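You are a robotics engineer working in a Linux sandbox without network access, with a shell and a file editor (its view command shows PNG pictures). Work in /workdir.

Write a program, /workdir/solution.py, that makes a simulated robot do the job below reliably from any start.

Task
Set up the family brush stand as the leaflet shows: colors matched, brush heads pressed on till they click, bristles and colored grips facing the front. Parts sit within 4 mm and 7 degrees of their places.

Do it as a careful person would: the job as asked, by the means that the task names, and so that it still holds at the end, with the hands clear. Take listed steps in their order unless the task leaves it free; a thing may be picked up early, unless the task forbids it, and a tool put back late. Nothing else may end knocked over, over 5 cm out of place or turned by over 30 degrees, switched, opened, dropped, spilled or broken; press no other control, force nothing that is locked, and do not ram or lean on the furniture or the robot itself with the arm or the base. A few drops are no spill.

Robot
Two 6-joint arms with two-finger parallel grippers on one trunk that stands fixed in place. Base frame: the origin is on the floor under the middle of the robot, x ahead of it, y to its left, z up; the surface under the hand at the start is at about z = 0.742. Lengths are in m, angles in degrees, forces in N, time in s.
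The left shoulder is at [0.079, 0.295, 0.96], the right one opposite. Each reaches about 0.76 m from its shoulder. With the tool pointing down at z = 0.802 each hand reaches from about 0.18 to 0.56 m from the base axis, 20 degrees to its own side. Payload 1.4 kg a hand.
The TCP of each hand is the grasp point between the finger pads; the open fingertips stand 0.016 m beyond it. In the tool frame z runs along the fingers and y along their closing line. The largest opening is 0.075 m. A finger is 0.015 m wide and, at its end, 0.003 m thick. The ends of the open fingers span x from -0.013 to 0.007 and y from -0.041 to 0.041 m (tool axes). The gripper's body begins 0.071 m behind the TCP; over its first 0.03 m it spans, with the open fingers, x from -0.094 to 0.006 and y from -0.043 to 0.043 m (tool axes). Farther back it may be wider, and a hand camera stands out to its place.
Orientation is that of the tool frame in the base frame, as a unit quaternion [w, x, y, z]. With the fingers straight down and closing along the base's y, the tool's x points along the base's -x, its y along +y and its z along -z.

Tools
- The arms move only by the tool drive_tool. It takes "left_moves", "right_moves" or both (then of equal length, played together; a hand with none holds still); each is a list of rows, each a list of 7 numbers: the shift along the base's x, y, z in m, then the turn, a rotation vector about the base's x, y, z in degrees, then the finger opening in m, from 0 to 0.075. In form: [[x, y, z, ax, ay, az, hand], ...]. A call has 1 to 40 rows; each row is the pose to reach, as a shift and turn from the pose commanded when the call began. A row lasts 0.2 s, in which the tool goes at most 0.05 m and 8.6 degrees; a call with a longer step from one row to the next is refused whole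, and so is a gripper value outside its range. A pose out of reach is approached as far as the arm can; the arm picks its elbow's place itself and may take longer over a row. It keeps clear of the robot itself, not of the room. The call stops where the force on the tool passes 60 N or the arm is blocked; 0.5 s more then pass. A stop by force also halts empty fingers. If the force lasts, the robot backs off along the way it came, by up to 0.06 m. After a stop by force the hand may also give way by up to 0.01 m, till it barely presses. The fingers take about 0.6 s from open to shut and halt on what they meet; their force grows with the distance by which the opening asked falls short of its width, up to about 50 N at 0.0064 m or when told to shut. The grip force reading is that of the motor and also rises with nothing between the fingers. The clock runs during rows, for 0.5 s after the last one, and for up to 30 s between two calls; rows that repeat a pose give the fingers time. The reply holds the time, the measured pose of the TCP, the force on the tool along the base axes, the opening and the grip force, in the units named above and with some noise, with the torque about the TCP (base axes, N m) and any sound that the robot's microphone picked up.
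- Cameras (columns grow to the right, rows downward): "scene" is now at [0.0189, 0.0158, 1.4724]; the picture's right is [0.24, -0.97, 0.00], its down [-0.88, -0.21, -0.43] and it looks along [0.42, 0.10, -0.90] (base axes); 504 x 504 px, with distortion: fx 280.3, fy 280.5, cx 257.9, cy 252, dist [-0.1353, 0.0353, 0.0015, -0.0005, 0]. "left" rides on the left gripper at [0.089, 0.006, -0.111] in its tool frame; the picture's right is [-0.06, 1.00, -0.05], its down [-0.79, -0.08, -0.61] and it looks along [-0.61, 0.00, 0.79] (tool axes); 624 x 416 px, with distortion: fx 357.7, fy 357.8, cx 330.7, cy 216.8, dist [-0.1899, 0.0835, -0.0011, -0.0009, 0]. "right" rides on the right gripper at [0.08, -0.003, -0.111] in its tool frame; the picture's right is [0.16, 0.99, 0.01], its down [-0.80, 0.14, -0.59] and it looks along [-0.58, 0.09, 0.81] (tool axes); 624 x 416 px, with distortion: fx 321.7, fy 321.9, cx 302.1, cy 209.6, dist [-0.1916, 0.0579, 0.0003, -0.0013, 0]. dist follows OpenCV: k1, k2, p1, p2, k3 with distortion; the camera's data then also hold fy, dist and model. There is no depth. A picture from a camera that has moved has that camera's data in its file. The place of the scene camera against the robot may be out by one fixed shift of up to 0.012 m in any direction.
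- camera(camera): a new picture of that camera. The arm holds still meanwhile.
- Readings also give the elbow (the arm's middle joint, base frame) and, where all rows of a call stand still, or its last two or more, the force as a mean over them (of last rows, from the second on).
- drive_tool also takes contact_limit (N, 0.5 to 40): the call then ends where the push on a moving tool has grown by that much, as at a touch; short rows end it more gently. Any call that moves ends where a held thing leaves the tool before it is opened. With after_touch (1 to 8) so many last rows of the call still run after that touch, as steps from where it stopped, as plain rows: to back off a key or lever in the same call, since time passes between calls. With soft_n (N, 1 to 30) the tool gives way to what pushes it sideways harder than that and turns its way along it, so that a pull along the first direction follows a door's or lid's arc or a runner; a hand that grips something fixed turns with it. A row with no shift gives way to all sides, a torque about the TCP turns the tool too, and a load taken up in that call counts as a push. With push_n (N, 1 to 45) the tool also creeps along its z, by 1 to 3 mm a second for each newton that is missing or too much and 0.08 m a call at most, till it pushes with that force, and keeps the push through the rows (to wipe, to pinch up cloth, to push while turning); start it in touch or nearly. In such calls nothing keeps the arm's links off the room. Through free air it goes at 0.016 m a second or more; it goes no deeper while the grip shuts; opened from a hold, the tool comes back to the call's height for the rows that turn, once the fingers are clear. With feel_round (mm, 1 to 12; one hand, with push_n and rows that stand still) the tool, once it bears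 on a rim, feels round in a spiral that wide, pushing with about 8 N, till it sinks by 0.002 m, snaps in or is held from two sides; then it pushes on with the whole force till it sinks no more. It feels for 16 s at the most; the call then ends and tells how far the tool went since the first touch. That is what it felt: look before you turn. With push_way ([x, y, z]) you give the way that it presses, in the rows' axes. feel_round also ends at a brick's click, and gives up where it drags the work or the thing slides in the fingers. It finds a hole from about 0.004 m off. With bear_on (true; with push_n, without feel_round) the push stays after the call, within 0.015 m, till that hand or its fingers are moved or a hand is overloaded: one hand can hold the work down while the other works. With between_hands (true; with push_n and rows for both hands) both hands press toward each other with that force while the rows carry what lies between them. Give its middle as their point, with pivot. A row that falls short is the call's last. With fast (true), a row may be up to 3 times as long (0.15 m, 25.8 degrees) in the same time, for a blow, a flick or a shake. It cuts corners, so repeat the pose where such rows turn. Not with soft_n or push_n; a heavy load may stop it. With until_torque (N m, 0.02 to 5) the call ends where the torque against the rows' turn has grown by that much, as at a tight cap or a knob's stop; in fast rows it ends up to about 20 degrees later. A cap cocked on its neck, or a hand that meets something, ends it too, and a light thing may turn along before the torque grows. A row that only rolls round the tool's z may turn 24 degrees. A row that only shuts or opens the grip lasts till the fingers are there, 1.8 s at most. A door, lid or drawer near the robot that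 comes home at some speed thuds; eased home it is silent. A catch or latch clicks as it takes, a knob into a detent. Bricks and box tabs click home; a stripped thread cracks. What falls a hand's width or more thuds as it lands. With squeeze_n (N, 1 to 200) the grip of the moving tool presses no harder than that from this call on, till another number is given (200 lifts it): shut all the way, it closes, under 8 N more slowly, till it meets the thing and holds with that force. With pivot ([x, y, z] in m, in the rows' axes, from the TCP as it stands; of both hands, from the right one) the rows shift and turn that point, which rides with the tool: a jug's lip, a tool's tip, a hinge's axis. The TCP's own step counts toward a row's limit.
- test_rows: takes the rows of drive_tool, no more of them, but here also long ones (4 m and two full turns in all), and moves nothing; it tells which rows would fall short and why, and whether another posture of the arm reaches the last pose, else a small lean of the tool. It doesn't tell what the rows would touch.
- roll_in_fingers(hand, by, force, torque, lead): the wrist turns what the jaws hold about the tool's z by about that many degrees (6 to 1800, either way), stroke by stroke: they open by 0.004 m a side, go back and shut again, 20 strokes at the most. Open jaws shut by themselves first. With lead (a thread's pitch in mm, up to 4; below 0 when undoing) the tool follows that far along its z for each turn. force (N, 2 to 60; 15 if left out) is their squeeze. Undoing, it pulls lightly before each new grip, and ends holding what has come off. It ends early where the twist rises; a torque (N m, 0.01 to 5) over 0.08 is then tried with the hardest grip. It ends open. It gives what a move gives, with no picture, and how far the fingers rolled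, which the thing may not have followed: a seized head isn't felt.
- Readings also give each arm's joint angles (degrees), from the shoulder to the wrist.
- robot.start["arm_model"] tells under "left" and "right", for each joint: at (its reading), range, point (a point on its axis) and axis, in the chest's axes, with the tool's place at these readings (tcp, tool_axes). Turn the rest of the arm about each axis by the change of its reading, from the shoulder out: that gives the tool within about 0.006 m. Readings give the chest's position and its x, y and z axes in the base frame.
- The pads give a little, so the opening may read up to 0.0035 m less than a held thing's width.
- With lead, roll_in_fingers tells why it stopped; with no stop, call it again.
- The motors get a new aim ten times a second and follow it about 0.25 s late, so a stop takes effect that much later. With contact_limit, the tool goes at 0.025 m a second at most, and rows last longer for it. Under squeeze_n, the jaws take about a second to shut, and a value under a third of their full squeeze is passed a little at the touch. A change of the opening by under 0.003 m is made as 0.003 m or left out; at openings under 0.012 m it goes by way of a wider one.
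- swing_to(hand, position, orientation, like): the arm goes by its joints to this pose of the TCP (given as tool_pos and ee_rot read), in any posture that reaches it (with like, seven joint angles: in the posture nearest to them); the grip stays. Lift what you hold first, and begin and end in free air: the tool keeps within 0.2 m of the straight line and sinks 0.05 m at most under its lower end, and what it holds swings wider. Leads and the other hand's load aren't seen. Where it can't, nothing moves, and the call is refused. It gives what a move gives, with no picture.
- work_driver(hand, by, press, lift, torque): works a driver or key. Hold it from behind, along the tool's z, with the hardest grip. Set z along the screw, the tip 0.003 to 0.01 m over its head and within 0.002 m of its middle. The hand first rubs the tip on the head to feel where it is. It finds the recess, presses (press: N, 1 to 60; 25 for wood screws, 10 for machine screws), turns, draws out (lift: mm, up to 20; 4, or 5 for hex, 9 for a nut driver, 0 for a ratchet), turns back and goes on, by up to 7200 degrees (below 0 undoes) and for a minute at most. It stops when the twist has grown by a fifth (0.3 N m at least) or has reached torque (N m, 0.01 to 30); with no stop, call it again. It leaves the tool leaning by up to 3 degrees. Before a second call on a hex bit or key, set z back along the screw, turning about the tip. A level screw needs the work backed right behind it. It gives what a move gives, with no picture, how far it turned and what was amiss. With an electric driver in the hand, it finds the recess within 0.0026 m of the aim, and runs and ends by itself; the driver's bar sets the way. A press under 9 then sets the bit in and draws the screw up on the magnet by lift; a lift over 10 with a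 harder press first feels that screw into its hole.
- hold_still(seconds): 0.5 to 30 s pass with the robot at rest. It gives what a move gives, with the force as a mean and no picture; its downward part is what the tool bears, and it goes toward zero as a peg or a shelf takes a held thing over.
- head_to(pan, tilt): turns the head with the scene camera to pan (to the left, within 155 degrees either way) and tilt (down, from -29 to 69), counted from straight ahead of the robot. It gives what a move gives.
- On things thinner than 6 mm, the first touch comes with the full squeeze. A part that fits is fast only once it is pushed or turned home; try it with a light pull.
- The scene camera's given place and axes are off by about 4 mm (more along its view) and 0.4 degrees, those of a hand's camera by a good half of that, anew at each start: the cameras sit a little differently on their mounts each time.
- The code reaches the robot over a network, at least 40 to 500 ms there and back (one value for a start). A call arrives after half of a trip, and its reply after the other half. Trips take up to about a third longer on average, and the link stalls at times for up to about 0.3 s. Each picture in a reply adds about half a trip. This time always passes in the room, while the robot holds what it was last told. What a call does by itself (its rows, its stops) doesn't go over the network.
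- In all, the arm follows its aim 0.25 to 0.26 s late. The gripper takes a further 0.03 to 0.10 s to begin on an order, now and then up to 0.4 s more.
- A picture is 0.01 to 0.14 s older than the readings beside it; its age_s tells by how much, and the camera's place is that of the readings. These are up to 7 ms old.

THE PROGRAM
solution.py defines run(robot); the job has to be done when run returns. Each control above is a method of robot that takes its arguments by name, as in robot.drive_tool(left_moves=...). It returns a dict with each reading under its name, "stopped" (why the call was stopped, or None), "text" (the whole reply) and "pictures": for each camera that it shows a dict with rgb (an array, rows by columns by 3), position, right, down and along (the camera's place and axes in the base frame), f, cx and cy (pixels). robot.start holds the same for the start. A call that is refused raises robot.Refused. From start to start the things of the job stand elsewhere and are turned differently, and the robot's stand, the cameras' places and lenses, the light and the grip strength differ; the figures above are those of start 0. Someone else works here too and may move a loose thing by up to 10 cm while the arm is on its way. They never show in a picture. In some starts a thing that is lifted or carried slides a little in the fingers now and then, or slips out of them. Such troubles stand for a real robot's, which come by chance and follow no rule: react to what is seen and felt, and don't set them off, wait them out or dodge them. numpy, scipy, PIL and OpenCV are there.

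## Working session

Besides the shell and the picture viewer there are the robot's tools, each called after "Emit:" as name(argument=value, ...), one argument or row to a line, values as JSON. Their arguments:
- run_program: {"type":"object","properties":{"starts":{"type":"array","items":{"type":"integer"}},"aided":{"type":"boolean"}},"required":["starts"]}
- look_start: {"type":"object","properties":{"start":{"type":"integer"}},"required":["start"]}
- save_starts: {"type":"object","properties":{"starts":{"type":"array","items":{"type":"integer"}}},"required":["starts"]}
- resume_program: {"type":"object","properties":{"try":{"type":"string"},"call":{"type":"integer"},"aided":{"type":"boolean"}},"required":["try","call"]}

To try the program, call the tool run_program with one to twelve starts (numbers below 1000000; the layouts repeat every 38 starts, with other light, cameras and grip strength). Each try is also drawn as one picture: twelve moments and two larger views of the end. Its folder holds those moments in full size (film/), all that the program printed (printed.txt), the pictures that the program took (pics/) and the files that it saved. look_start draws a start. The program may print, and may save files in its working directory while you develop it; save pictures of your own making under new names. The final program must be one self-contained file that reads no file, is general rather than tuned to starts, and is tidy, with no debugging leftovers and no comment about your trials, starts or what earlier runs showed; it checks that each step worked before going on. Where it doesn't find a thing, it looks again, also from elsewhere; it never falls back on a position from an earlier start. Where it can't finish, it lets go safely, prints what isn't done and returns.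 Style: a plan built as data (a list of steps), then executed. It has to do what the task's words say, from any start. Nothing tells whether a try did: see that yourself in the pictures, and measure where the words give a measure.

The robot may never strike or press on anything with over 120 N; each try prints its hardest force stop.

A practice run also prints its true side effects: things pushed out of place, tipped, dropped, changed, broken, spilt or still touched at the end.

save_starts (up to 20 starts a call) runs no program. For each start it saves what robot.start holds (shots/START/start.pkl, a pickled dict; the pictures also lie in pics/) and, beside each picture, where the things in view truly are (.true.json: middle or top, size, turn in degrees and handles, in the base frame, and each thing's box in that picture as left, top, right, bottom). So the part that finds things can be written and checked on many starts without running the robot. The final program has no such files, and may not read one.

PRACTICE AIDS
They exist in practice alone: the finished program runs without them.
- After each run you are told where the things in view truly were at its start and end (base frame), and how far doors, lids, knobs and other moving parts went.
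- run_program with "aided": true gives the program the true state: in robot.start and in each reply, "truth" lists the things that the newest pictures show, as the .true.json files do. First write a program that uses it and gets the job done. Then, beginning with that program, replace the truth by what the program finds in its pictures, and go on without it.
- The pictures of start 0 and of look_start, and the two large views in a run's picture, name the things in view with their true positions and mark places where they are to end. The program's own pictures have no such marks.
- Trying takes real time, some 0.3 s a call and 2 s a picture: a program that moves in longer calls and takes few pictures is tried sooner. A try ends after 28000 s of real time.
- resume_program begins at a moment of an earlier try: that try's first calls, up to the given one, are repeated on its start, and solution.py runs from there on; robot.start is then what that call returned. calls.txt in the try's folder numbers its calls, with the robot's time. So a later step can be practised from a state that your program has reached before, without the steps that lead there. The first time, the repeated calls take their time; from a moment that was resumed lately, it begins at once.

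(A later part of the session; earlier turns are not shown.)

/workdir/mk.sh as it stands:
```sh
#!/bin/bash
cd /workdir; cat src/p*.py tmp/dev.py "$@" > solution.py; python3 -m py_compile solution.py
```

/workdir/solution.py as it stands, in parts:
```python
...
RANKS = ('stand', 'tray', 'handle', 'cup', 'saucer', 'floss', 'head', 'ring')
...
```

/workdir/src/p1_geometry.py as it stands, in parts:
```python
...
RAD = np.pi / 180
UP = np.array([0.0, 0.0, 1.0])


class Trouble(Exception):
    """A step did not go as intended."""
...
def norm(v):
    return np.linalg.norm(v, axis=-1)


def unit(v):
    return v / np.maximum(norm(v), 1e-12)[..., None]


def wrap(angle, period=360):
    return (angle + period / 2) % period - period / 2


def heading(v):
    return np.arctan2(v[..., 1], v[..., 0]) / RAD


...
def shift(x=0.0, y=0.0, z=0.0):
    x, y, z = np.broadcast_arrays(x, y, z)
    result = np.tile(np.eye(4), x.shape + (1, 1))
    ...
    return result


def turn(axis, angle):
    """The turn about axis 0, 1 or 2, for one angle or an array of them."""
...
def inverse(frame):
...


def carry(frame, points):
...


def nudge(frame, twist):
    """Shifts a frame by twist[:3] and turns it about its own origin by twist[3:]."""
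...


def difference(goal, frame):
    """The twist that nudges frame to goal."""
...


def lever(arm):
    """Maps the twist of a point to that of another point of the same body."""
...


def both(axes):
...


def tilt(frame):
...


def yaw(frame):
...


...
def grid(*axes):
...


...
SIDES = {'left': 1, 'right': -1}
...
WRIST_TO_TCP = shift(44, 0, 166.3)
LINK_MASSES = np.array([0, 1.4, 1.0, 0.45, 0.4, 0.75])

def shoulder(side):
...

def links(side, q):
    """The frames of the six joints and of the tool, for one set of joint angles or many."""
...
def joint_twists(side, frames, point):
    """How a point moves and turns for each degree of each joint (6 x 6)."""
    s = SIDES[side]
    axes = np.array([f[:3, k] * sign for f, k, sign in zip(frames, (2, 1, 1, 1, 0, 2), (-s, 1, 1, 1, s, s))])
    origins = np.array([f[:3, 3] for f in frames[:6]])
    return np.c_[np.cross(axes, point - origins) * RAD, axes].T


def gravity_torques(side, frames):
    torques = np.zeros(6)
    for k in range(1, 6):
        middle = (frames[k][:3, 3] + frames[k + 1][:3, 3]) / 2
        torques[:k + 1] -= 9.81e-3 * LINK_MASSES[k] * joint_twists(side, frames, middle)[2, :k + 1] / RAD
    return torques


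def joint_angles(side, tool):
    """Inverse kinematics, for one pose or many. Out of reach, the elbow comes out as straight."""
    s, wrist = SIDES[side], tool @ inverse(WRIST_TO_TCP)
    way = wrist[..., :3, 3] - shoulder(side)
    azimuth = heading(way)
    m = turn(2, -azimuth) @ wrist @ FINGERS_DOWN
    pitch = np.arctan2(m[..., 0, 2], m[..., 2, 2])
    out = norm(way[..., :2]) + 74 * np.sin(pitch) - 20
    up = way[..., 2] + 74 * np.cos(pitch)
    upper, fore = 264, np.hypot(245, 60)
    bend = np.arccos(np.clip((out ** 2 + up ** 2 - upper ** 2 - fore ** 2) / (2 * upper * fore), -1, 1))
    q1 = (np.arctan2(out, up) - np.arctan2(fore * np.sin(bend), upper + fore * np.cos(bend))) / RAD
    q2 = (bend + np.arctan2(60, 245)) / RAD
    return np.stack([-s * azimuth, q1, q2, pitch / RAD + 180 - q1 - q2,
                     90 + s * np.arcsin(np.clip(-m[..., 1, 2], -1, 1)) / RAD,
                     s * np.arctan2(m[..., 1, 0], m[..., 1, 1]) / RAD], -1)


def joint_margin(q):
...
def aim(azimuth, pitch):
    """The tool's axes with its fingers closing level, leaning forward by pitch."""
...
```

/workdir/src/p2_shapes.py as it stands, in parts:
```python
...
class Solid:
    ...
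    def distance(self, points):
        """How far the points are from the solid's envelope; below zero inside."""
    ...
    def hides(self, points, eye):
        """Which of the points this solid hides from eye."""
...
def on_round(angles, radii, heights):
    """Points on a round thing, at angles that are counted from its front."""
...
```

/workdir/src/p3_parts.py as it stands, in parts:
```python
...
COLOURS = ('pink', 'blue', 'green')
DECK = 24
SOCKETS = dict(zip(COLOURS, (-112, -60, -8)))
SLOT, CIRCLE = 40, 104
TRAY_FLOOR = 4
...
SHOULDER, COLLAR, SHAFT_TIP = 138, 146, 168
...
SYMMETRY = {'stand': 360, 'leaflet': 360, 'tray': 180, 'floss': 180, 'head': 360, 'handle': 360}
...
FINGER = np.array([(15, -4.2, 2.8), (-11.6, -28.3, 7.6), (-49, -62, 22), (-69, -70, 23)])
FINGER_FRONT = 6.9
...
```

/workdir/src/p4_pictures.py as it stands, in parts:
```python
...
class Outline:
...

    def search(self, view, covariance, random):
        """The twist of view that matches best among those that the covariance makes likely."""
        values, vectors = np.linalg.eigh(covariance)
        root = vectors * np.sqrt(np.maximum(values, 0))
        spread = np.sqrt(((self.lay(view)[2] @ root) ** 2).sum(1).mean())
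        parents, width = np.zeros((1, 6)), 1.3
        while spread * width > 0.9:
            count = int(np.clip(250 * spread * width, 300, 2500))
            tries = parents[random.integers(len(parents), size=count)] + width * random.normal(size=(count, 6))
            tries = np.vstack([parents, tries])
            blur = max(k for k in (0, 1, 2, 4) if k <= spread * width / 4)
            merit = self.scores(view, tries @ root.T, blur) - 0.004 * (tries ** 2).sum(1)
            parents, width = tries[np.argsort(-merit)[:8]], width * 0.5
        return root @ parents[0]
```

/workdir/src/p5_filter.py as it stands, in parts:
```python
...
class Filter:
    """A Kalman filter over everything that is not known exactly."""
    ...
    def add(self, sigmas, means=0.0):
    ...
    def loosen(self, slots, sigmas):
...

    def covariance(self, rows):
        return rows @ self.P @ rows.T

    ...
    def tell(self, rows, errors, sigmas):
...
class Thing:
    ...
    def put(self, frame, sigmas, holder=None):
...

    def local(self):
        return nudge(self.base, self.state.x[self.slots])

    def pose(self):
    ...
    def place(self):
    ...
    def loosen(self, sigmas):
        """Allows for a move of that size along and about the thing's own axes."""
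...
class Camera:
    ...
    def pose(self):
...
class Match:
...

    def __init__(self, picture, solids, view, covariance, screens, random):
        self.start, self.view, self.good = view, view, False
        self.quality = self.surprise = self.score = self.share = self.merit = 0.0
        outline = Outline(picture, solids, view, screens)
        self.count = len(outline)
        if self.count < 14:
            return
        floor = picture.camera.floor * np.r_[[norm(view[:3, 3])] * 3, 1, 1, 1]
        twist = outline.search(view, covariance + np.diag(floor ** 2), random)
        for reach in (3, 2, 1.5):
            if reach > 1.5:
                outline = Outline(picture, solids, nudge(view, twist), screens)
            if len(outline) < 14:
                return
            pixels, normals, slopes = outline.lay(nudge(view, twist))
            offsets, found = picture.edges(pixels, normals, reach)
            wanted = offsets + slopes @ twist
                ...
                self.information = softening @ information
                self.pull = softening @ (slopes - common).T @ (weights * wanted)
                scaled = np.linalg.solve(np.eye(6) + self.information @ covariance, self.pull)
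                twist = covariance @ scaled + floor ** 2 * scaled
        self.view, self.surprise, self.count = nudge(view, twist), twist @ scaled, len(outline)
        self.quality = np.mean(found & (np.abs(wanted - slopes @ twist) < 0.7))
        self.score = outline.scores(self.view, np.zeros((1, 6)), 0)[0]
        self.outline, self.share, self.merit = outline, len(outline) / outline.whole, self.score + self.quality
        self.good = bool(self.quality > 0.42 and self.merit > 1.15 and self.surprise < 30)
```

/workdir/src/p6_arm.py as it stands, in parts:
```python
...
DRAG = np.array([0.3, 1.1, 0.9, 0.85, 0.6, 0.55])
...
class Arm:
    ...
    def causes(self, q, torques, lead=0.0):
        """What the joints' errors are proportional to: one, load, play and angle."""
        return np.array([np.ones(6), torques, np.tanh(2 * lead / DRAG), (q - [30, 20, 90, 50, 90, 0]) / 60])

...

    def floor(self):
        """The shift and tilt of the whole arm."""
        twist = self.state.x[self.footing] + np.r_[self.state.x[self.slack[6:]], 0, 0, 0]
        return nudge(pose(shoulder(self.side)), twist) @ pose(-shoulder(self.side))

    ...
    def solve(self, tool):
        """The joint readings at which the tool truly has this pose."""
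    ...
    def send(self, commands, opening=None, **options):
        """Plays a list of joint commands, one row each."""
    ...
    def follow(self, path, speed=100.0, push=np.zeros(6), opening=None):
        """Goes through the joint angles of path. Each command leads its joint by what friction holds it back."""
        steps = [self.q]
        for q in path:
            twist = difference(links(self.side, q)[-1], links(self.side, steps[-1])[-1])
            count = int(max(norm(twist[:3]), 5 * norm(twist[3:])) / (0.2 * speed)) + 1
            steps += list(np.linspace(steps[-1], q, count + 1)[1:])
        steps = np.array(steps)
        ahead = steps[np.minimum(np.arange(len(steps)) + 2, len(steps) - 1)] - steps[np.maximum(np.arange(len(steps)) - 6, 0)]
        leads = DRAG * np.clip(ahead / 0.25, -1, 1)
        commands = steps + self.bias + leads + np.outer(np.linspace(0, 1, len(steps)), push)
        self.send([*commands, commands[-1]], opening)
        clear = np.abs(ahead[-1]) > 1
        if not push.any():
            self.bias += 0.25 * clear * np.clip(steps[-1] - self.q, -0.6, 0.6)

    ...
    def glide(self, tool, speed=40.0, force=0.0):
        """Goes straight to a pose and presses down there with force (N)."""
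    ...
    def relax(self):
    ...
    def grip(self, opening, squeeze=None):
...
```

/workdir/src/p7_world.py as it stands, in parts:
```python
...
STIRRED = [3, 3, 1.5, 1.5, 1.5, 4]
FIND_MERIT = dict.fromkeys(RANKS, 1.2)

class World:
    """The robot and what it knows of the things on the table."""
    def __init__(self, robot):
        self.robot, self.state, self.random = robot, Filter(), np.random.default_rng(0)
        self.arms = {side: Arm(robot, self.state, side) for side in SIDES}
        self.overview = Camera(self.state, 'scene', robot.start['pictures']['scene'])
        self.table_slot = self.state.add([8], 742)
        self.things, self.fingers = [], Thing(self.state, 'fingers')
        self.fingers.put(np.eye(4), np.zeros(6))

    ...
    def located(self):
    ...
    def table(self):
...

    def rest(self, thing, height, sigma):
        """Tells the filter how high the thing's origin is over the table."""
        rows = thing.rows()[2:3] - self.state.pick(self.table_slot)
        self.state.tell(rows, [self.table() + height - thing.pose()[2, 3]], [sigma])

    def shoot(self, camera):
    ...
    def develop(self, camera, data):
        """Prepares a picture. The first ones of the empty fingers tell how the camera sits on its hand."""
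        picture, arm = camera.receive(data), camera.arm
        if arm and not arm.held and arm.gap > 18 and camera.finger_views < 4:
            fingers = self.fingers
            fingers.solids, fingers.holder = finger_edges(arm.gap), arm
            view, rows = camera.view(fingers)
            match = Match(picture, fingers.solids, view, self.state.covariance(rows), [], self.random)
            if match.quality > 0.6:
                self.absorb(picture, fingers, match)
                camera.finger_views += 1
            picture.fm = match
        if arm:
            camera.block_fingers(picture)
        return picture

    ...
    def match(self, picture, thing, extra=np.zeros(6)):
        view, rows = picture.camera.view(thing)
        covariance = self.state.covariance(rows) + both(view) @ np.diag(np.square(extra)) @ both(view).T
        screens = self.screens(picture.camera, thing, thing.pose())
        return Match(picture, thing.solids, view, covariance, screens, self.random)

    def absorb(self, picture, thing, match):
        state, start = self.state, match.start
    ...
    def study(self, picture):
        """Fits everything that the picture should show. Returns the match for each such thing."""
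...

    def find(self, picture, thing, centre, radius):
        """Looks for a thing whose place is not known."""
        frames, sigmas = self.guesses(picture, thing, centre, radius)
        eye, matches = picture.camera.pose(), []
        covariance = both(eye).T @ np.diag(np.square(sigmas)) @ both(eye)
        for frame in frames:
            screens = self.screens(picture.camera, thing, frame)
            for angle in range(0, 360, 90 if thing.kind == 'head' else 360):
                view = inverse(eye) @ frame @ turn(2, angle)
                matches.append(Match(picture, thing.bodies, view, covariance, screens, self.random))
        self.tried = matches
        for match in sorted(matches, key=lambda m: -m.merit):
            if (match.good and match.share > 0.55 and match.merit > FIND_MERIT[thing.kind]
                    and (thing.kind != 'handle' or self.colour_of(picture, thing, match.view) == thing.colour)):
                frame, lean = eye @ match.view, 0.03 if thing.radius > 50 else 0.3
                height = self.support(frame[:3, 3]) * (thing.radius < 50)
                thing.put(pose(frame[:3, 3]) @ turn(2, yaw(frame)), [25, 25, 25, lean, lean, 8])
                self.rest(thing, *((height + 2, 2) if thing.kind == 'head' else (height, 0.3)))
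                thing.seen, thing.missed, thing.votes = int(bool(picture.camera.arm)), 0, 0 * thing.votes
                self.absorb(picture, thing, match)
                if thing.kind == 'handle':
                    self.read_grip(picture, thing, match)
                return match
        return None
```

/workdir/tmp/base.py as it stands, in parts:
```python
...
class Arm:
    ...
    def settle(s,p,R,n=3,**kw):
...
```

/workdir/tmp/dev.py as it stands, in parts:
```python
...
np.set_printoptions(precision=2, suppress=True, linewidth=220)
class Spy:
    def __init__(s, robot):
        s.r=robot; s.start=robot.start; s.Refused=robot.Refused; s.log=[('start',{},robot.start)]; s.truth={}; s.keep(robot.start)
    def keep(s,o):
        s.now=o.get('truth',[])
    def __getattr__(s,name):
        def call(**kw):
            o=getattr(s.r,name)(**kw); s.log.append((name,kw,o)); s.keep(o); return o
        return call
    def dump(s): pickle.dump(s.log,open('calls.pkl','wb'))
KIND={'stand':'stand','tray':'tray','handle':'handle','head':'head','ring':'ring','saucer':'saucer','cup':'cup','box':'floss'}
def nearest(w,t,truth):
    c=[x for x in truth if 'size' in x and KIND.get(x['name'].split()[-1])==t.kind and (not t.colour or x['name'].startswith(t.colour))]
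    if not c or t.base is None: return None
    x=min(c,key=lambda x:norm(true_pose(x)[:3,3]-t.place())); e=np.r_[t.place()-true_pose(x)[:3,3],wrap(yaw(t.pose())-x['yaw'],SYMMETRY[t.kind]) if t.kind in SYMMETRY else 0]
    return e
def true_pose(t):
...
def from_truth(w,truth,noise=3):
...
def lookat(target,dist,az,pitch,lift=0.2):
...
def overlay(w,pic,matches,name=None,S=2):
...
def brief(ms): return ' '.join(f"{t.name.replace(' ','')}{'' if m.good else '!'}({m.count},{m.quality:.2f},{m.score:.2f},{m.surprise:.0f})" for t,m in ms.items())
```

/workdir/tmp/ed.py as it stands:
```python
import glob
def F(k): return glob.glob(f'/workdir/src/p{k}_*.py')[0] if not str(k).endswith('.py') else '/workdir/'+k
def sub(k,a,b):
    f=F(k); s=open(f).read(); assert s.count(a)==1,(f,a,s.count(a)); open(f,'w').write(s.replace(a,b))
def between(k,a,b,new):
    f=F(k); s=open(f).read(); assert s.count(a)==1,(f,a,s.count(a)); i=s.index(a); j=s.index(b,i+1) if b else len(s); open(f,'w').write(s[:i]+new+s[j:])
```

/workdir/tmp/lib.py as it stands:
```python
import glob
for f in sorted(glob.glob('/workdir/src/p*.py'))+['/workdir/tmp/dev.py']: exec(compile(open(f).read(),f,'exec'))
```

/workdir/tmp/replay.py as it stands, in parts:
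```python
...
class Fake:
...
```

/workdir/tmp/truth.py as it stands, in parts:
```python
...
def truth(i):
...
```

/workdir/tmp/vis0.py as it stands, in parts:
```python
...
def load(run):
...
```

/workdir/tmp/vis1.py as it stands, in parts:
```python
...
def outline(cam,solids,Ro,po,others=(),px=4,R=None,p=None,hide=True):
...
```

```bash
cd /workdir/tmp; python3 - <<'E'
from ed import *
sub(7,"FIND_MERIT = dict.fromkeys(RANKS, 1.2)","# How well a thing has to match to count as found. To be followed from picture to picture, it needs less.\nFIND_MERIT = dict(zip(RANKS, (1.45, 1.15, 1.6, 1.7, 1.5, 1.75, 2.1, 1.65, 1.45)))")
sub(5,"        self.good = bool(self.quality > 0.42 and self.merit > 1.15 and self.surprise < 30)\n","        self.good = bool(self.quality > 0.42 and self.merit > least and self.surprise < 30)\n")
sub(5,"covariance, screens, random):","covariance, screens, least):")
sub(5,"np.diag(floor ** 2), random)","np.diag(floor ** 2))")
sub(4,"def search(self, view, covariance, random):","def search(self, view, covariance):")
sub(4,"parents[random.integers(len(parents), size=count)] + width * random.normal","parents[RANDOM.integers(len(parents), size=count)] + width * RANDOM.normal")
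sub(1,"UP = np.array([0.0, 0.0, 1.0])\n","UP = np.array([0.0, 0.0, 1.0])\nRANDOM = np.random.default_rng(0)\n")
sub(7,"self.robot, self.state, self.random = robot, Filter(), np.random.default_rng(0)","self.robot, self.state = robot, Filter()")
sub(7,"[], self.random)\n            if match.quality > 0.6:","[], 1.6)\n            if match.good:")
sub(7,"view, covariance, screens, self.random)\n\n","view, covariance, screens, FIND_MERIT[thing.kind] - 0.3)\n\n")
sub(7,"view, covariance, screens, self.random))","view, covariance, screens, FIND_MERIT[thing.kind]))")
sub(7," and match.merit > FIND_MERIT[thing.kind]\n"," and not self.belongs_to_stand(eye, thing, match)\n")
sub(7,"    def find(self, picture",'''    def belongs_to_stand(self, eye, thing, match):
        """Whether the match is in line with one of the stand's sockets, which resemble some of the parts."""
        beyond = carry(eye, 3 * carry(match.view, match.outline.rows[:, :3]))
        for stand in self.located():
            if stand.kind == 'stand' and thing.kind not in SCENERY:
                back = inverse(stand.pose())
                hidden = [solid.hides(carry(back, beyond), carry(back, eye[:3, 3])) for solid in stand.bodies]
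                return np.any(hidden, 0).mean() > 0.5 and match.quality < 0.8
        return False

    def find(self, picture''')
sub(5,"    def covariance(self, rows):",'''    def recast(self, slots, rows):
        """Lets the slots stand for the error of rows @ x from now on."""
        mapping = np.eye(len(self.x))
        mapping[slots] = rows
        self.x[slots], self.P = 0, mapping @ self.P @ mapping.T

    def covariance(self, rows):''')
sub(5,"    def local(self):\n        return nudge(self.base",'''    def pass_to(self, holder):
        """The thing comes into a hand, or leaves it if holder is None."""
        frame, rows = self.pose(), self.rows()
        if holder:
            tool = holder.pose()
            rows = both(tool).T @ (rows - lever(frame[:3, 3] - tool[:3, 3]) @ holder.rows())
            frame = inverse(tool) @ frame
        self.state.recast(self.slots, rows)
        (holder or self.holder).held = self if holder else None
        self.base, self.holder = frame, holder

    def local(self):
        return nudge(self.base''')
E
cat > ../src/p8_planning.py <<'E'


# ---------------------------------------------------------------- planning

class Hold:
    """How a kind of thing is held and how deep it sits in its place.

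    heights are those of the fingertips over the thing's foot. widths maps the hand's azimuth
    against the thing to the thing's width; a round thing has one width for all azimuths.
    """

    def __init__(self, heights, widths, squeeze, depth, bite=0, leans=(0,)):
        self.heights, self.squeeze, self.depth, self.bite, self.leans = heights, squeeze, depth, bite, leans
        self.widths = widths if isinstance(widths, dict) else dict.fromkeys(np.arange(0, 360, 7.5), widths)


HOLDS = {'floss': Hold([24], {0: 44, 90: 18, 180: 44, 270: 18}, 12, 11),
         'saucer': Hold([4], 56, 10, 3),
         'cup': Hold([56], 55, 8, 12, bite=3),
         'handle': Hold([55, 72, 88], 28, 30, 18, bite=6),
         'ring': Hold([0.8], 18, 8, 30, leans=(0, 5, 10, 15)),
         'head': Hold([6], 14, 20, 22)}
PITCHES = np.arange(0, 81, 5)
FINGER_ROOM, TRAVEL_ROOM = 8, 28


def hand_balls(arm):
    """Rows of x, y, z, radius and finger side for balls that cover the hand, with its fingers shut."""
    balls = []
    for z in (15, 8, 0, -11.6, -22, -32, -42, -55, -69):
        back, thick = (np.interp(-z, -FINGER[:, 0], FINGER[:, k]) for k in (1, 2))
        radius = thick / 2
        for x in np.linspace(FINGER_FRONT - 0.6 * radius, back + 0.6 * radius, 3 if z > 5 else 5):
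            balls += [(x, side * radius, min(z, 14), radius, side) for side in (1, -1)]
    balls += [(x, y, -86, 18, 0) for x in (-81, -56, -31, -6) for y in (-30, 0, 30)]
    balls += [(-44, 0, z, 33, 0) for z in (-115, -140, -166, -195)]
    lens = carry(arm.camera.local(), [0, 0, -5])
    return np.array(balls + [(*lens, 20, 0)] + [(x, lens[1], -125, 13, 0) for x in (5, 30, 55)])


def thing_balls(thing):
    """Balls that cover a held thing."""
    if thing.height > 3 * thing.radius:
        points, radius = np.outer(np.linspace(thing.radius / 2, thing.height - thing.radius, 12), UP), thing.radius
    else:
        points, radius = on_round(*grid(np.arange(0, 360, 30), [thing.radius], [0, thing.height])), 0
    return np.c_[carry(thing.local(), points), np.tile([radius, 0], (len(points), 1))]


def clearance(world, tools, balls, gaps, ignore=None):
    """The least distance between the hand and anything else, for each of the tool's poses."""
    local = balls[:, :3] + np.multiply.outer(np.multiply.outer(gaps, balls[:, 4]), [0, 0.5, 0])
    points = carry(tools, local)
    room = points[..., 2] - world.table() - world.unknown_height()
    for thing in world.located():
        if thing is not ignore and not thing.holder:
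            near = (norm(points[..., :2] - thing.place()[:2]) < 1.42 * thing.radius + 70) & (
                points[..., 2] < thing.place()[2] + thing.height + 70) if tilt(thing.pose()) < 20 else room < 200
            inside = carry(inverse(thing.pose()), points[near])
            room[near] = np.min([room[near]] + [solid.distance(inside) for solid in thing.bodies], 0)
    return (room - balls[:, 3]).min(-1)


def route(world, arm, goal, opening):
    """Joint angles to pass through on the way to goal, so that the hand keeps away from everything."""
    balls = np.vstack([hand_balls(arm)] + ([thing_balls(arm.held)] if arm.held else []))
    gap, ends = max(arm.gap, opening), links(arm.side, [arm.q, goal])[-1]
    end_rooms = clearance(world, ends, balls, gap)

    def cost(a, b):
        length = norm(np.subtract(b, a) * [9, 9, 6, 4, 3, 2])
        tools = links(arm.side, np.linspace(a, b, int(length / 18) + 3))[-1]
        from_ends = norm(tools[:, None, :3, 3] - ends[:, :3, 3])
        wanted = np.minimum((end_rooms - 2 + 0.2 * from_ends).min(1), TRAVEL_ROOM)
        return length + 40 + 20 * max((wanted - clearance(world, tools, balls, gap)).max(), 0) ** 2, length

    direct, length = cost(arm.q, goal)
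    if direct < length + 100:
        return [goal]
    vias = []
    for tool in (ends[0], ends[1], links(arm.side, (arm.q + goal) / 2)[-1]):
        outward = unit((tool[:3, 3] - shoulder(arm.side)) * [1, 1, 0])
        for up, back, lean in zip(*grid([20, 70, 130, 200], [0, 70, 160], [0, 25])):
            q = arm.solve(nudge(tool, np.r_[up * UP - back * outward, lean * np.cross(outward, UP)]))
            if joint_margin(q) > 1:
                vias.append(q)
    leaving, arriving = ([cost(end, via)[0] for via in vias] for end in (arm.q, goal))
    choices = [(direct, [goal])] + [(a + b, [via, goal]) for a, b, via in zip(leaving, arriving, vias)]
    if min(total for total, _ in choices) > length + 500:
        heights = links(arm.side, vias)[-1][:, 2, 3] if vias else 0
        firsts, seconds = (np.argsort(costs - 3 * heights)[:7] for costs in (leaving, arriving))
        choices += [(leaving[i] + cost(vias[i], vias[j])[0] + arriving[j], [vias[i], vias[j], goal])
                    for i in firsts for j in seconds]
    total, path = min(choices, key=lambda choice: choice[0])
    if total > length + 7000:
        raise Trouble('there is no free way for the hand')
    return path


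class Grasps:
    """All the ways for an arm to hold a thing at a given pose, with a cost for each.

    The arrays run over azimuth (against the thing), pitch and height.
    """

    def __init__(self, world, arm, thing, frame, lift):
        hold = HOLDS[thing.kind]
        self.arm, self.azimuths = arm, np.array(list(hold.widths))
        azimuth, pitch, height = np.meshgrid(self.azimuths, PITCHES, hold.heights, indexing='ij')
        self.widths = np.array(list(hold.widths.values()))[:, None, None] + 0 * pitch
        tip = shift(-np.interp(pitch, [0, 45], [1.4, 6.4]), 0, -FINGER[0, 0])
        self.grasps = turn(2, azimuth) @ shift(hold.bite * np.sin(pitch * RAD), 0, height) @ aim(0, pitch) @ tip
        self.backs = np.minimum((thing.radius + 22) / np.sin(np.maximum(pitch, 1) * RAD),
                                (thing.height - height + max(hold.depth, 22)) / np.cos(pitch * RAD))
        tools = frame @ self.grasps
        stations = [tools, tools @ shift(z=-self.backs / 2), tools @ shift(z=-self.backs), shift(z=lift) @ tools]
        angles = [arm.solve(station) for station in stations]
        margin = np.min([joint_margin(q) for q in angles], 0)
        self.costs, chosen = np.full(pitch.shape, np.inf), margin > 1.5
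        if chosen.any():
            balls, gaps = hand_balls(arm), np.minimum(self.widths[chosen] + 2 * FINGER_ROOM, 75)
            tips = (balls[:, 2] > -5) & (balls[:, 4] != 0)
            room = np.min([clearance(world, station[chosen], balls[~tips], gaps, thing) for station in stations]
                          + [clearance(world, shift(z=12) @ tools[chosen], balls[tips], gaps, thing)], 0)
            body = balls[balls[:, 4] == 0]
            own = np.min([solid.distance(carry(self.grasps[chosen], body[:, :3])) - body[:, 3]
                          for solid in thing.bodies], (0, 2))
            room, q = np.minimum(room, own + 3), angles[0][chosen]
            self.costs[chosen] = np.where(room > 2.5, 60 / np.clip(room, 1, 16) ** 1.5 + 6 / margin[chosen]
                                          + ((q[:, 4] - 90) / 50) ** 2 + (q[:, 5] / 90) ** 2
                                          + ((pitch[chosen] - 20) / 50) ** 2, np.inf)

    def pick(self, index):
        return Grasp(self.arm, self.grasps[index], self.widths[index], self.backs[index])


class Grasp:
    """The tool's pose in the thing's frame, the width between the fingers and the length of the approach."""

    def __init__(self, arm, tool, width, back):
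        self.arm, self.tool, self.width, self.back = arm, tool, width, back
        self.opening = min(width + 2 * FINGER_ROOM, 75)


def pair(thing, here, there, any_turn=False):
    """The best grasp to carry the thing between two poses: cost, grasp, and how the thing is turned at the end."""
    hold, best = HOLDS[thing.kind], (np.inf, None, None)
    turns = wrap(there.azimuths - here.azimuths[:, None])
    left = np.abs(wrap(turns, SYMMETRY[thing.kind])) if thing.kind in SYMMETRY and not any_turn else 0 * turns
    penalty = np.where(left > 1, np.inf if thing.kind == 'floss' else 3 + left / 25, 0)
    for lean in hold.leans:
        skip = lean // PITCHES[1]
        costs = (here.costs[:, None, :len(PITCHES) - skip] + there.costs[None, :, skip:]
                 + penalty[..., None, None] + 0.9 * lean)
        i, j, *rest = np.unravel_index(costs.argmin(), costs.shape)
        if costs.min() < best[0]:
            ending = turn(2, there.azimuths[j]) @ turn(1, -lean) @ turn(2, -here.azimuths[i])
            best = (costs.min(), here.pick((i, *rest)), ending)
    return best


def stroke(grasps, angle):
    """The best grasp to turn a thing in its place toward angle: how far it turns, and the grasp."""
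    way, step, best = int(np.sign(angle)), grasps.azimuths[1], (0, 0, None)
    costs = grasps.costs
    for count in range(1, int(abs(angle) / step) + 2):
        costs = np.maximum(costs, np.roll(grasps.costs, -way * count, 0))
        amount = min(count * step, abs(angle))
        worth = amount / (costs.min() + 4)
        if worth > best[0]:
            best = (worth, way * amount, grasps.pick(np.unravel_index(costs.argmin(), costs.shape)))
    return best[1:]
E
python3 - <<'E'
from ed import *
between(1,"def gravity_torques(","def joint_angles(",'''def gravity_torques(side, frames):
    s, torques = SIDES[side], []
    middles = [(a[..., :3, 3] + b[..., :3, 3]) / 2 for a, b in zip(frames, frames[1:])]
    for k, (frame, axis, sign) in enumerate(zip(frames, JOINT_AXES, (-s, 1, 1, 1, s, s))):
        moment = sum(mass * (middle - frame[..., :3, 3]) for mass, middle in zip(LINK_MASSES[k:], middles[k:]))
        torques.append(-9.81e-3 * sign * np.cross(frame[..., :3, axis], moment)[..., 2])
    return np.stack(torques, -1)


''')
sub(1,"zip(frames, (2, 1, 1, 1, 0, 2), ","zip(frames, JOINT_AXES, ")
sub(1,"LINK_MASSES =","JOINT_AXES = (2, 1, 1, 1, 0, 2)\nLINK_MASSES =")
between(6,"        return np.array([np.ones(6), torques","    def floor(",'''        return np.stack(np.broadcast_arrays(1, torques, np.tanh(2 * lead / DRAG), (q - [30, 20, 90, 50, 90, 0]) / 60), -2)

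    def bend(self, causes):
        return (self.state.x[self.errors] * causes).sum(-2) + self.state.x[self.slack[:6]]

''')
sub(7,"    def rest(self",'''    def unknown_height(self):
        """How high the things stand whose places are not known yet."""
        return max([0] + [t.height + TRAY_FLOOR for t in self.things if t.base is None and self.surveying])

    def rest(self''')
sub(7,"        self.table_slot = ","        self.surveying = True\n        self.table_slot = ")
E
cat > feas.py <<'E'
from replay import *
from truth import truth
def goal_of(w,t,k):
    S=w.located()[0].pose()
    if t.kind in('floss','saucer','cup'): return S@shift(SLOT if t.kind=='floss' else CIRCLE,0,DECK+3*(t.kind=='cup'))
    return S@shift(SOCKETS[k],0,DECK+dict(handle=0,ring=SHOULDER,head=COLLAR)[t.kind])
def P(g): return round(np.arccos(-g.tool[2,2])/RAD)
for i in map(int,sys.argv[1:]):
    st=pickle.load(open(f'../shots/{i}/start.pkl','rb')); w=World(Fake([(0,0,st)])); from_truth(w,truth(i)); w.surveying=False
    for a in w.arms.values(): w.state.x[a.footing]=0
    S=w.located()[0].pose(); order=sorted(COLOURS,key=lambda c:-carry(S,[SOCKETS[c],0,0])[0]); heads=[t for t in w.things if t.kind=='head']; s=f'{i}:'; t0=time.time()
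    for kind,c in [('floss',None),('saucer',None),('cup',None)]+[(k,c) for k in('handle','ring','head') for c in order]:
        ts=[t for t in w.things if t.kind==kind and (t.colour==c)] if kind!='head' else heads[-1:]
        if not ts: s+=' ?'; continue
        t=ts[0]; G=goal_of(w,t,c); heads=[h for h in heads if h is not t]
        H={k:Grasps(w,a,t,t.pose(),25) for k,a in w.arms.items()}; T={k:Grasps(w,a,t,G,HOLDS[kind].depth+6) for k,a in w.arms.items()}
        cost,g,end=min((pair(t,H[k],T[k]) for k in H),key=lambda x:x[0]); tag=''
        if cost>14:
            M=pose([330,0,w.table()]); M[1,3]=np.mean([x.place()[1] for x in w.things if x.kind=='tray']+[50])
            class W2: table=w.table; unknown_height=w.unknown_height; located=lambda:[]
            c2=min((pair(t,Grasps(W2,a,t,M,25),T[k]) for k,a in w.arms.items()),key=lambda x:x[0])
            if c2[0]+6<cost: cost,g,end=c2; tag='*'
        if g is None: s+=f' {kind[:2]}:NONE'
        else:
            s+=f' {kind[:2]}{tag}{g.arm.side[0].upper()}{P(g)}/{cost:.0f}'
            if tilt(end)>1: s+=f'^{tilt(end):.0f}'
            if kind in('handle','head') and abs(yaw(end))>1: s+=f'({yaw(end):.0f}:{abs(stroke(H[g.arm.side],179)[0]):.0f},{abs(stroke(T[g.arm.side],179)[0]):.0f})'
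        t.put(G,np.zeros(6))
    print(s,f'{time.time()-t0:.0f}s',flush=True)
E
export OMP_NUM_THREADS=1; (python3 feas.py $(seq 0 18) > f1.txt 2>&1 &) ; timeout 550 python3 feas.py $(seq 19 37) > f2.txt 2>&1; sleep 10; cat f1.txt f2.txt
```

```text
0: flL20/2 saL25/3 cuL20/2 haL35/3 haL45/3 haL35/4 riL45/4 riL45/6 riL40/4 heL35/3 heL40/3 he*L30/4 4s
1: flL55/6 saR40/3 cuL30/2 haL45/3 haL60/10(-60:90,82) haL50/4 riR50/10^5 riL45/4 riL45/4 heL40/3 heL50/7 he*L30/5 3s
2: flL15/3 saL35/3 cuL30/2 haL25/4 haL50/7 haL35/8(45:128,120) riR45/5 riL35/4 riR40/4 heL35/5 heL45/5 heR40/4 4s
3: flL40/7 saR40/4 cuR45/3 haR50/3 haR60/4 haL35/3 riR30/4 riR35/4 riR40/4 heR30/4 heR30/4 heR35/3 4s
4: flL10/5 saR35/3 cuL20/2 haL55/12(-120:98,82) haL40/11(-90:105,98) haL35/9(60:158,120) ri*L50/7 riR50/5 riR45/5 he*L50/12(-82:0,52) heR50/11(68:172,60) heL45/11(82:75,112) 3s
5: flL15/2 saL25/3 cuL15/2 haL40/4 haL40/3 haL40/5 riR30/4 riL45/4 riL40/4 heR30/10(45:135,128) heR35/8 heR35/11(68:179,82) 4s
6: flL10/3 saL25/3 cuL20/2 haL35/3 haL25/5 haL40/5 riL35/4 riL40/4 riL30/4 heL30/3 heL40/3 heL40/3 5s
7: flL15/2 saL30/3 cuL15/2 haL25/5 haL30/4 haL35/2 riL40/4 riL45/4 riR30/4 heL45/6 heL45/6 heR30/5 4s
8: flL45/4 saL35/3 cuL35/2 haL25/9(38:68,142) haL45/4 haL35/3 riL45/4 riL45/4 riR40/4 heR45/4 heR45/8(-38:179,82) heL35/3 4s
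9: flL20/3 saL35/3 cuL30/2 haL35/3 haL50/4 haL35/10(75:158,120) riL45/4 riL40/4 riR25/3 heR30/3 heR35/3 heR35/3 4s
10: flL45/6 saR30/3 cuL20/2 haL50/4 haL40/5 haL35/5 riR45/4 riR40/4 riR30/4 heR45/10(45:158,82) ? ? 3s
11: flL10/3 saL35/3 cuL20/2 haL25/5 haL25/5 haL15/7 riL35/4 riR35/4 riR35/5 heR30/3 heR35/3 heL35/3 4s
12: flL20/3 saL30/3 cuL25/2 haL50/4 haL35/4 haL35/3 riL45/4 riL45/4 riL40/4 heL45/9(52:45,75) heL50/16(30:38,98) heR45/6 3s
13: flL30/4 saR20/3 cuL25/2 haL70/8 haL40/3 haL50/5 ri*L45/4 riL45/4 riR45/4 heL50/17(30:0,98) heR50/5 heR40/4 3s
14: flL0/6 saL40/3 cuL30/2 haL20/4 haL35/10(-75:128,105) haL45/7 riR40/4 riL40/4 riL45/4 heL35/3 heR50/9(-38:90,98) heR35/3 4s
15: flL15/3 saR25/3 cuL20/2 ? haL25/5 haL35/4 riL35/4 riL40/4 riL40/4 heL50/12(68:15,120) heL35/4 heL40/10(52:82,128) 3s
16: flL15/3 saL25/3 cuL20/2 haL25/5 haL15/8 haL45/4 riL45/4 riL40/4 riR20/3 heR25/4 heR25/8 heR35/4 5s
17: flL30/4 saL40/4 cuL35/2 haL40/4 haL50/6 ? riR35/4 riR35/4 riR30/4 heR35/5 heR35/3 heR35/4 3s
18: flL15/2 saL20/3 cuL20/2 haL30/5 haL35/5 haL35/3 riL30/4 riL40/4 riL30/4 heL40/5 heL25/4 heR40/5 4s
19: flL25/3 saL45/6 cuL40/3 haL35/5 haL45/4 haL35/3 riL45/4 riR45/4 riR40/4 heR45/3 heR45/5 heR35/3 4s
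20: flL0/5 saR40/4 cuL20/2 haL50/4 haL35/3 haL35/4 riR45/5 riR45/4 riL45/4 heR50/11(60:179,68) heR50/7 heR40/10(52:179,98) 3s
21: flL30/3 saR10/3 cuR40/2 haR50/4 haL25/9(30:105,128) haL35/2 riR20/4 riL45/4 riR20/3 heR25/3 heR35/3 heR35/3 4s
22: flL30/5 saR30/3 cuL35/2 haL35/4 haL40/3 haL40/3 riR30/4 riL45/4 riR45/4 heR40/3 heR40/4 heR45/4 4s
23: flL20/2 saR35/3 cuL20/2 haL20/4 haL25/7 haL35/3 riR25/4 riL40/4 riR15/4 heR25/4 heR35/4 heR35/4 5s
24: flL40/3 saL15/3 cuL15/2 haL35/6 haL45/4 haL35/4 riR45/9^5 riL40/4 riL40/4 heL30/5 heR50/11(52:98,75) heL35/5 4s
25: flL15/3 saR20/3 cuL20/2 haL25/5 haL35/3 haL60/7 riL50/5 riL45/4 riL45/4 heL45/3 heR50/12(75:179,52) heR45/4 4s
26: fl*L20/2 saL40/3 cuL35/3 haL40/3 haL35/3 haL35/2 riR30/6 riL45/4 riR30/4 heR30/3 heR35/3 heR35/3 4s
27: flL30/3 saL20/3 cuL20/2 haL30/7 haL45/6 haL35/10(68:172,112) riR40/4 riL45/4 riL40/4 heL45/10(68:120,105) heL45/5 heR45/8 4s
28: flL20/3 saR30/3 cuL20/2 haR70/6 haL30/6 haL40/4 riR50/10^5 riL45/4 riR40/4 he*L45/11(-75:0,82) heR45/6 ? 3s
29: flL20/3 saL35/3 cuL35/2 haL25/5 haL35/3 haL35/2 riR30/4 riL45/4 riR25/4 heR30/3 heR35/3 heR35/3 4s
30: flL0/5 saL35/3 cuL20/2 haR45/3 haL35/10(75:120,112) haL35/3 riR25/3 riL45/5 riL45/4 heR25/9(37:158,135) heR25/11(68:179,82) heR35/11(68:179,75) 4s
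31: flL10/3 saL25/3 cuL20/2 haL30/5 haL45/4 haL20/6 riL35/4 riL40/4 riR10/5 heR30/4 heR35/4 heR35/4 5s
32: flL20/4 saR25/3 cuL20/2 haL40/3 haL55/5 haL40/4 riL45/4 riL45/4 riL45/4 heL40/3 heL50/7 heR45/5 4s
33: fl*L30/3 saL40/3 cuL40/3 haL35/4 haL25/9(-23:90,120) haL35/2 riR35/4 riL40/4 riR25/3 heR35/3 heR25/8 heR35/3 4s
34: flL35/3 saL35/3 cuL30/2 haL25/5 haL35/2 haL35/4 riR25/4 riL45/4 riL40/4 heL40/3 heR35/3 heR35/3 5s
35: flL25/7 saL40/3 cuL40/3 haL40/4 haL45/4 haL35/2 riL45/5 riL40/4 riR35/4 heR50/10(-45:68,60) heR45/4 heR40/4 4s
36: flL25/6 saL45/4 cuL30/2 haL35/3 haR60/6 ? riR40/4 riR35/4 riR25/4 heR40/9(-45:142,98) heR35/5 heR30/4 3s
37: fl*R20/3 saR30/3 cuL50/3 haL35/11(-105:90,112) haL65/14(135:90,45) haR75/10(38:15,90) riR45/5 riR40/4 riR50/13 heR45/8(30:135,82) heR45/7 heR35/3 3s
```

```bash
cd /workdir; cat > src/p9_skills.py <<'E'


# ---------------------------------------------------------------- skills

class Moved(Trouble):
    """A thing is no longer where it was seen."""


class Seat:
    """A place for a thing, given against the thing that bears it (or against the table)."""

    def __init__(self, bearer, offset, depth):
        self.bearer, self.offset, self.depth = bearer, offset, depth

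    def pose(self):
        return self.bearer.pose() @ self.offset if self.bearer else self.offset

    def turned(self, ending):
        return Seat(self.bearer, self.offset @ ending, self.depth)


class Worker:
    """Looks for things, picks them up and puts them in their places."""

    def __init__(self, robot):
        self.world = World(robot)
        self.arms = self.world.arms
        self.parked = set()

    def look(self, arm):
        self.picture = self.world.shoot(arm.camera)
        return self.world.study(self.picture)

    def park(self, arm):
        if arm not in self.parked:
            side = SIDES[arm.side]
            self.go(arm, shift(300, 420 * side, 1020) @ aim(20 * side, 25), arm.opening)
            self.parked.add(arm)

    def go(self, arm, tool, opening):
        goal = arm.solve(tool)
        if joint_margin(goal) < -1.5:
            raise Trouble('out of reach')
        arm.follow(route(self.world, arm, goal, opening), 110 if arm.held else 170, opening=opening)

    def travel(self, arm, tool, opening=None):
        for other in self.arms.values():
            if other is not arm:
                self.park(other)
        self.parked.discard(arm)
        self.go(arm, tool, arm.opening if opening is None else opening)

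    def confirm(self, arm, thing, place):
        match = self.look(arm).get(thing)
        if match and match.share > 0.3 and not match.good or norm(thing.place() - place) > 12:
            raise Moved(f'the {thing.name} is not where it was')

    def grasp(self, thing, grasp):
        arm, place = grasp.arm, thing.place()
        self.travel(arm, thing.pose() @ grasp.tool @ shift(z=-grasp.back), grasp.opening)
        for back in (0.4 * grasp.back, 0):
            self.confirm(arm, thing, place)
            arm.glide(thing.pose() @ grasp.tool @ shift(z=-back), 30)
        self.confirm(arm, thing, place)
        arm.settle(thing.pose() @ grasp.tool, [1.5, 1.5, 1.2, 3, 3, 4], tries=5)
        arm.grip(0, HOLDS[thing.kind].squeeze)
        if abs(arm.gap - grasp.width) > 6:
            raise Trouble(f'the fingers missed the {thing.name}')
        thing.pass_to(arm)
        thing.loosen([0.8, 0.8, 0.4, 1.2, 1.2, 2.5])
        self.centre_in_fingers(thing)

    def centre_in_fingers(self, thing):
        """Tells the filter that the thing's axis lies midway between the pads."""
        state, local = self.world.state, thing.local()
        state.loosen(thing.slots, [0, 2, 0, 0, 0, 0])
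        level = (np.array([0, 0, 8]) - local[:3, 3]) @ local[:3, 2]
        arms = np.outer([level - 15, level + 15], local[:3, 2])
        rows = state.pick(thing.slots, np.array([lever(arm)[1] for arm in arms]))
        state.tell(rows, -local[1, 3] - arms[:, 1], [0.3, 0.3])

    def release(self, grasp):
        arm, thing = grasp.arm, grasp.arm.held
        arm.relax()
        thing.pass_to(None)
        arm.grip(grasp.opening)
        thing.loosen([1, 1, 1, 1.5, 1.5, 1.5])
        arm.glide(arm.pose() @ shift(z=-grasp.back), 40)

    def bring(self, thing, frame, speed=30, force=0.0):
        thing.holder.glide(frame @ inverse(thing.local()), speed, force)

    def line_up(self, thing, seat, offset, tolerance):
        """Holds the thing at an offset from its seat, going by the pictures."""
        arm, limits = thing.holder, [tolerance, tolerance, 1.6, 2.5, 2.5, 2.5 if thing.kind in SYMMETRY else 6]
        for _ in range(3):
            self.look(arm)
            goal = pose(offset) @ seat.pose()
            if norm(difference(goal, thing.pose()) / limits) < 1.2:
                break
            arm.settle(goal, limits, thing.local(), 8)

    def set_down(self, thing, seat):
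        arm, axis = thing.holder, seat.bearer.pose()[:3, 2] if seat.bearer else UP
        self.travel(arm, pose((seat.depth + 14) * axis) @ seat.pose() @ inverse(thing.local()))
        self.look(arm)
        self.bring(thing, pose((seat.depth + 3) * axis) @ seat.pose())
        self.line_up(thing, seat, (seat.depth + 3) * axis, 0.6)
        self.bring(thing, pose(max(seat.depth - 7, -1) * axis) @ seat.pose(), 12)
        self.look(arm)
        self.bring(thing, seat.pose(), 15, force=2)
        self.look(arm)
E
python3 - <<'E'
import sys; sys.path.insert(0,'tmp')
from ed import *
sub(6,"        self.send([*commands, commands[-1]], opening)","        self.send([*commands, commands[-1], commands[-1]], opening)")
between('tmp/dev.py',"class Spy:","KIND=",'''class Spy:
    def __init__(s, robot):
        s.r=robot; s.start=robot.start; s.Refused=robot.Refused; s.log=[('start',{},robot.start)]; s.keep(robot.start); s.said=set()
    def keep(s,o):
        s.now=o.get('truth',[])
    def __getattr__(s,name):
        def call(**kw):
            o=getattr(s.r,name)(**kw); s.log.append((name,kw,o if name=='camera' else {**o,'pictures':list(o.get('pictures',()))})); s.keep(o)
            for l in o['text'].splitlines():
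                if any(k in l.lower() for k in('sound','click','thud','heard','slip','microphone')): print('   ##',len(s.log)-1,l[:200])
            if o.get('stopped'): print('   ## stopped',len(s.log)-1,o['stopped'])
            return o
        return call
    def dump(s): pickle.dump(s.log,open('calls.pkl','wb'))
''')
open('tmp/dev.py','a').write('''
def fmt(v): return '['+' '.join(f'{x:.1f}' for x in v)+']' if v is not None else '-'
class Debug(Worker):
    def __init__(s,robot):
        sys.stdout=open('out.txt','w',buffering=1); s.spy=Spy(robot); s.focus=[]; super().__init__(s.spy)
    def n(s): return len(s.spy.log)-1
    def look(s,arm):
        ms=super().look(arm); overlay(s.world,s.picture,ms,f'o{s.n():03d}')
        f=[t for t in s.focus if t.base is not None]
        print(' ',s.n(),arm.side[0],brief({t:m for t,m in ms.items() if t in f or not m.good and m.share>.5}),*[fmt(nearest(s.world,t,s.spy.now)) for t in f],s.rel())
        return ms
    def true(s,t):
        c=[x for x in s.spy.now if 'size' in x and KIND.get(x['name'].split()[-1])==t.kind and (not t.colour or x['name'].startswith(t.colour))]
        return min(c,key=lambda x:norm(true_pose(x)[:3,3]-t.place())) if c and t.base is not None else None
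    def rel(s):
        if len(s.focus)<2 or s.focus[0].base is None or s.focus[1].base is None: return ''
        t,b=s.focus; r='est'+fmt(difference(t.pose(),s.seat.pose())); x,y=s.true(t),s.true(b)
        if x and y: r+=' true'+fmt(difference(true_pose(x),true_pose(y)@s.seat.offset)[[0,1,2,5]])+f" tilt {x['tilt']},{y['tilt']}"
        return r
    def grasp(s,t,g):
        s.focus=[t]; print('grasp',t.name,g.arm.side,'pitch',round(np.arccos(-g.tool[2,2])/RAD),'z',round(g.tool[2,3]),'q',fmt(g.arm.solve(t.pose()@g.tool))); super().grasp(t,g)
        print('  gap',g.arm.gap,'in hand',fmt(difference(inverse(t.local()),g.tool)))
    def set_down(s,t,seat):
        s.focus=[t]+([seat.bearer] if seat.bearer else []); s.seat=seat; print('set_down',t.name); return super().set_down(t,seat)
''')
E
cat > tmp/e7.py <<'E'
def run(robot):
    k=Debug(robot); w=k.world; w.surveying=False
    try:
        for a in k.arms.values(): a.follow([a.solve(pose([310,330*SIDES[a.side],1010])@aim(0,25))],200); k.park(a)
        k.spy.head_to(pan=3,tilt=58); p=w.shoot(w.overview); from_truth(w,k.spy.now); w.study(p); st=w.located()[0]; w.find(p,w.add('leaflet'),np.array([680.,80]),230)
        for s,a in w.arms.items():
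            c=st.place(); tr=[t for t in w.things if t.kind=='tray' and (t.pose()[1,3]>50)==(s=='left')][0].place()
            for tgt,d,daz,pitch in ((c,380,20,25),(tr,380,0,10),(tr,370,35,20),(tr,370,-35,20)):
                for more in (0,10,20):
                    T=lookat(tgt,d,heading(tgt-shoulder(s))+daz,pitch+more); T[2,3]=max(T[2,3],w.table()+215)
                    if joint_margin(a.solve(T))>3: k.travel(a,T); k.look(a); break
        order=sorted(COLOURS,key=lambda c:-carry(st.pose(),[SOCKETS[c],0,0])[0]); by=lambda kind,c=None:[t for t in w.things if t.kind==kind and t.colour==c][0]
        jobs=[(by('floss'),Seat(st,shift(SLOT,0,DECK),11)),(by('saucer'),Seat(st,shift(CIRCLE,0,DECK),2)),(by('cup'),Seat(by('saucer'),shift(0,0,3),11))]+[(by('handle',c),Seat(st,shift(SOCKETS[c],0,DECK),18)) for c in order]+[(by('ring',c),Seat(by('handle',c),shift(0,0,SHOULDER),30)) for c in order]
        for t,seat in jobs:
            cost,g,end=min((pair(t,Grasps(w,a,t,t.pose(),30),Grasps(w,a,t,seat.pose(),seat.depth+14)) for a in w.arms.values()),key=lambda x:x[0])
            k.grasp(t,g); k.look(g.arm); k.bring(t,shift(z=30)@t.pose()); k.look(g.arm); k.set_down(t,seat.turned(end)); k.release(g); k.look(g.arm)
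    finally: k.spy.dump()
E
./mk.sh tmp/e7.py
```

```text
(no output)
```

Emit:
run_program(
  starts=[7],
  aided=true,
)

```text
start 7: the program crashed; ended at 449 s after 237 calls; force stops 0; side effects: none; picture: runs/014_start7/film.png
truly, at the start (base frame, m): family brush stand middle [0.451, 0.06, 0.751], turned 174.0 degrees; pink toothbrush handle middle [0.432, 0.393, 0.818], turned -47.0 degrees; pink ring middle [0.249, -0.324, 0.734], turned -98.0 degrees; blue toothbrush handle middle [0.42, 0.334, 0.818], turned 86.0 degrees; blue ring middle [0.36, -0.157, 0.738], turned -4.0 degrees; green toothbrush handle middle [0.409, 0.275, 0.818], turned 165.0 degrees; green ring middle [0.353, -0.337, 0.734], turned -16.0 degrees; floss box middle [0.475, 0.475, 0.753], turned -174.0 degrees; gray drip saucer middle [0.312, -0.212, 0.742], turned 96.0 degrees; yellow rinsing cup middle [0.288, 0.317, 0.775], turned -37.0 degrees; brush head middle [0.409, -0.153, 0.775], turned -96.0 degrees; brush head middle [0.402, -0.212, 0.775], turned -96.0 degrees; brush head middle [0.396, -0.272, 0.775], turned -96.0 degrees; brush head tray middle [0.339, -0.206, 0.742], turned -96.0 degrees; handle tray middle [0.356, 0.346, 0.738], turned -101.0 degrees; toothbrush leaflet middle [0.732, 0.014, 0.863], turned -96.0 degrees
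truly, at the end (base frame, m): family brush stand middle [0.453, 0.058, 0.751], turned 174.0 degrees; pink toothbrush handle middle [0.564, 0.048, 0.838], turned 173.0 degrees; pink ring middle [0.249, -0.324, 0.734], turned -98.0 degrees; blue toothbrush handle middle [0.512, 0.052, 0.838], turned 175.0 degrees; blue ring middle [0.36, -0.157, 0.738], turned -4.0 degrees; green toothbrush handle middle [0.46, 0.058, 0.838], turned 173.0 degrees; green ring middle [0.353, -0.337, 0.734], turned -16.0 degrees; floss box middle [0.414, 0.063, 0.777], turned 174.0 degrees; gray drip saucer middle [0.35, 0.068, 0.762], turned 121.0 degrees; brush head middle [0.409, -0.153, 0.775], turned -96.0 degrees; brush head middle [0.402, -0.213, 0.775], turned -96.0 degrees; brush head middle [0.396, -0.272, 0.775], turned -96.0 degrees; brush head tray middle [0.339, -0.206, 0.742], turned -96.0 degrees
Traceback (most recent call last):
  File "solution.py", line 1552, in run
    k.grasp(t,g); k.look(g.arm); k.bring(t,shift(z=30)@t.pose()); k.look(g.arm); k.set_down(t,seat.turned(end)); k.release(g); k.look(g.arm)
    ~~~~~~~^^^^^
  File "solution.py", line 1533, in grasp
    s.focus=[t]; print('grasp',t.name,g.arm.side,'pitch',round(np.arccos(-g.tool[2,2])/RAD),'z',round(g.tool[2,3]),'q',fmt(g.arm.solve(t.pose()@g.tool))); super().grasp(t,g)
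                                                                                                                                                           ~~~~~~~~~~~~~^^^^^
  File "solution.py", line 1414, in grasp
    self.confirm(arm, thing, place)
    ~~~~~~~~~~~~^^^^^^^^^^^^^^^^^^^
  File "solution.py", line 1406, in confirm
    raise Moved(f'the {thing.name} is not where it was')
<run_path>.Moved: the pink ring is not where it was
```

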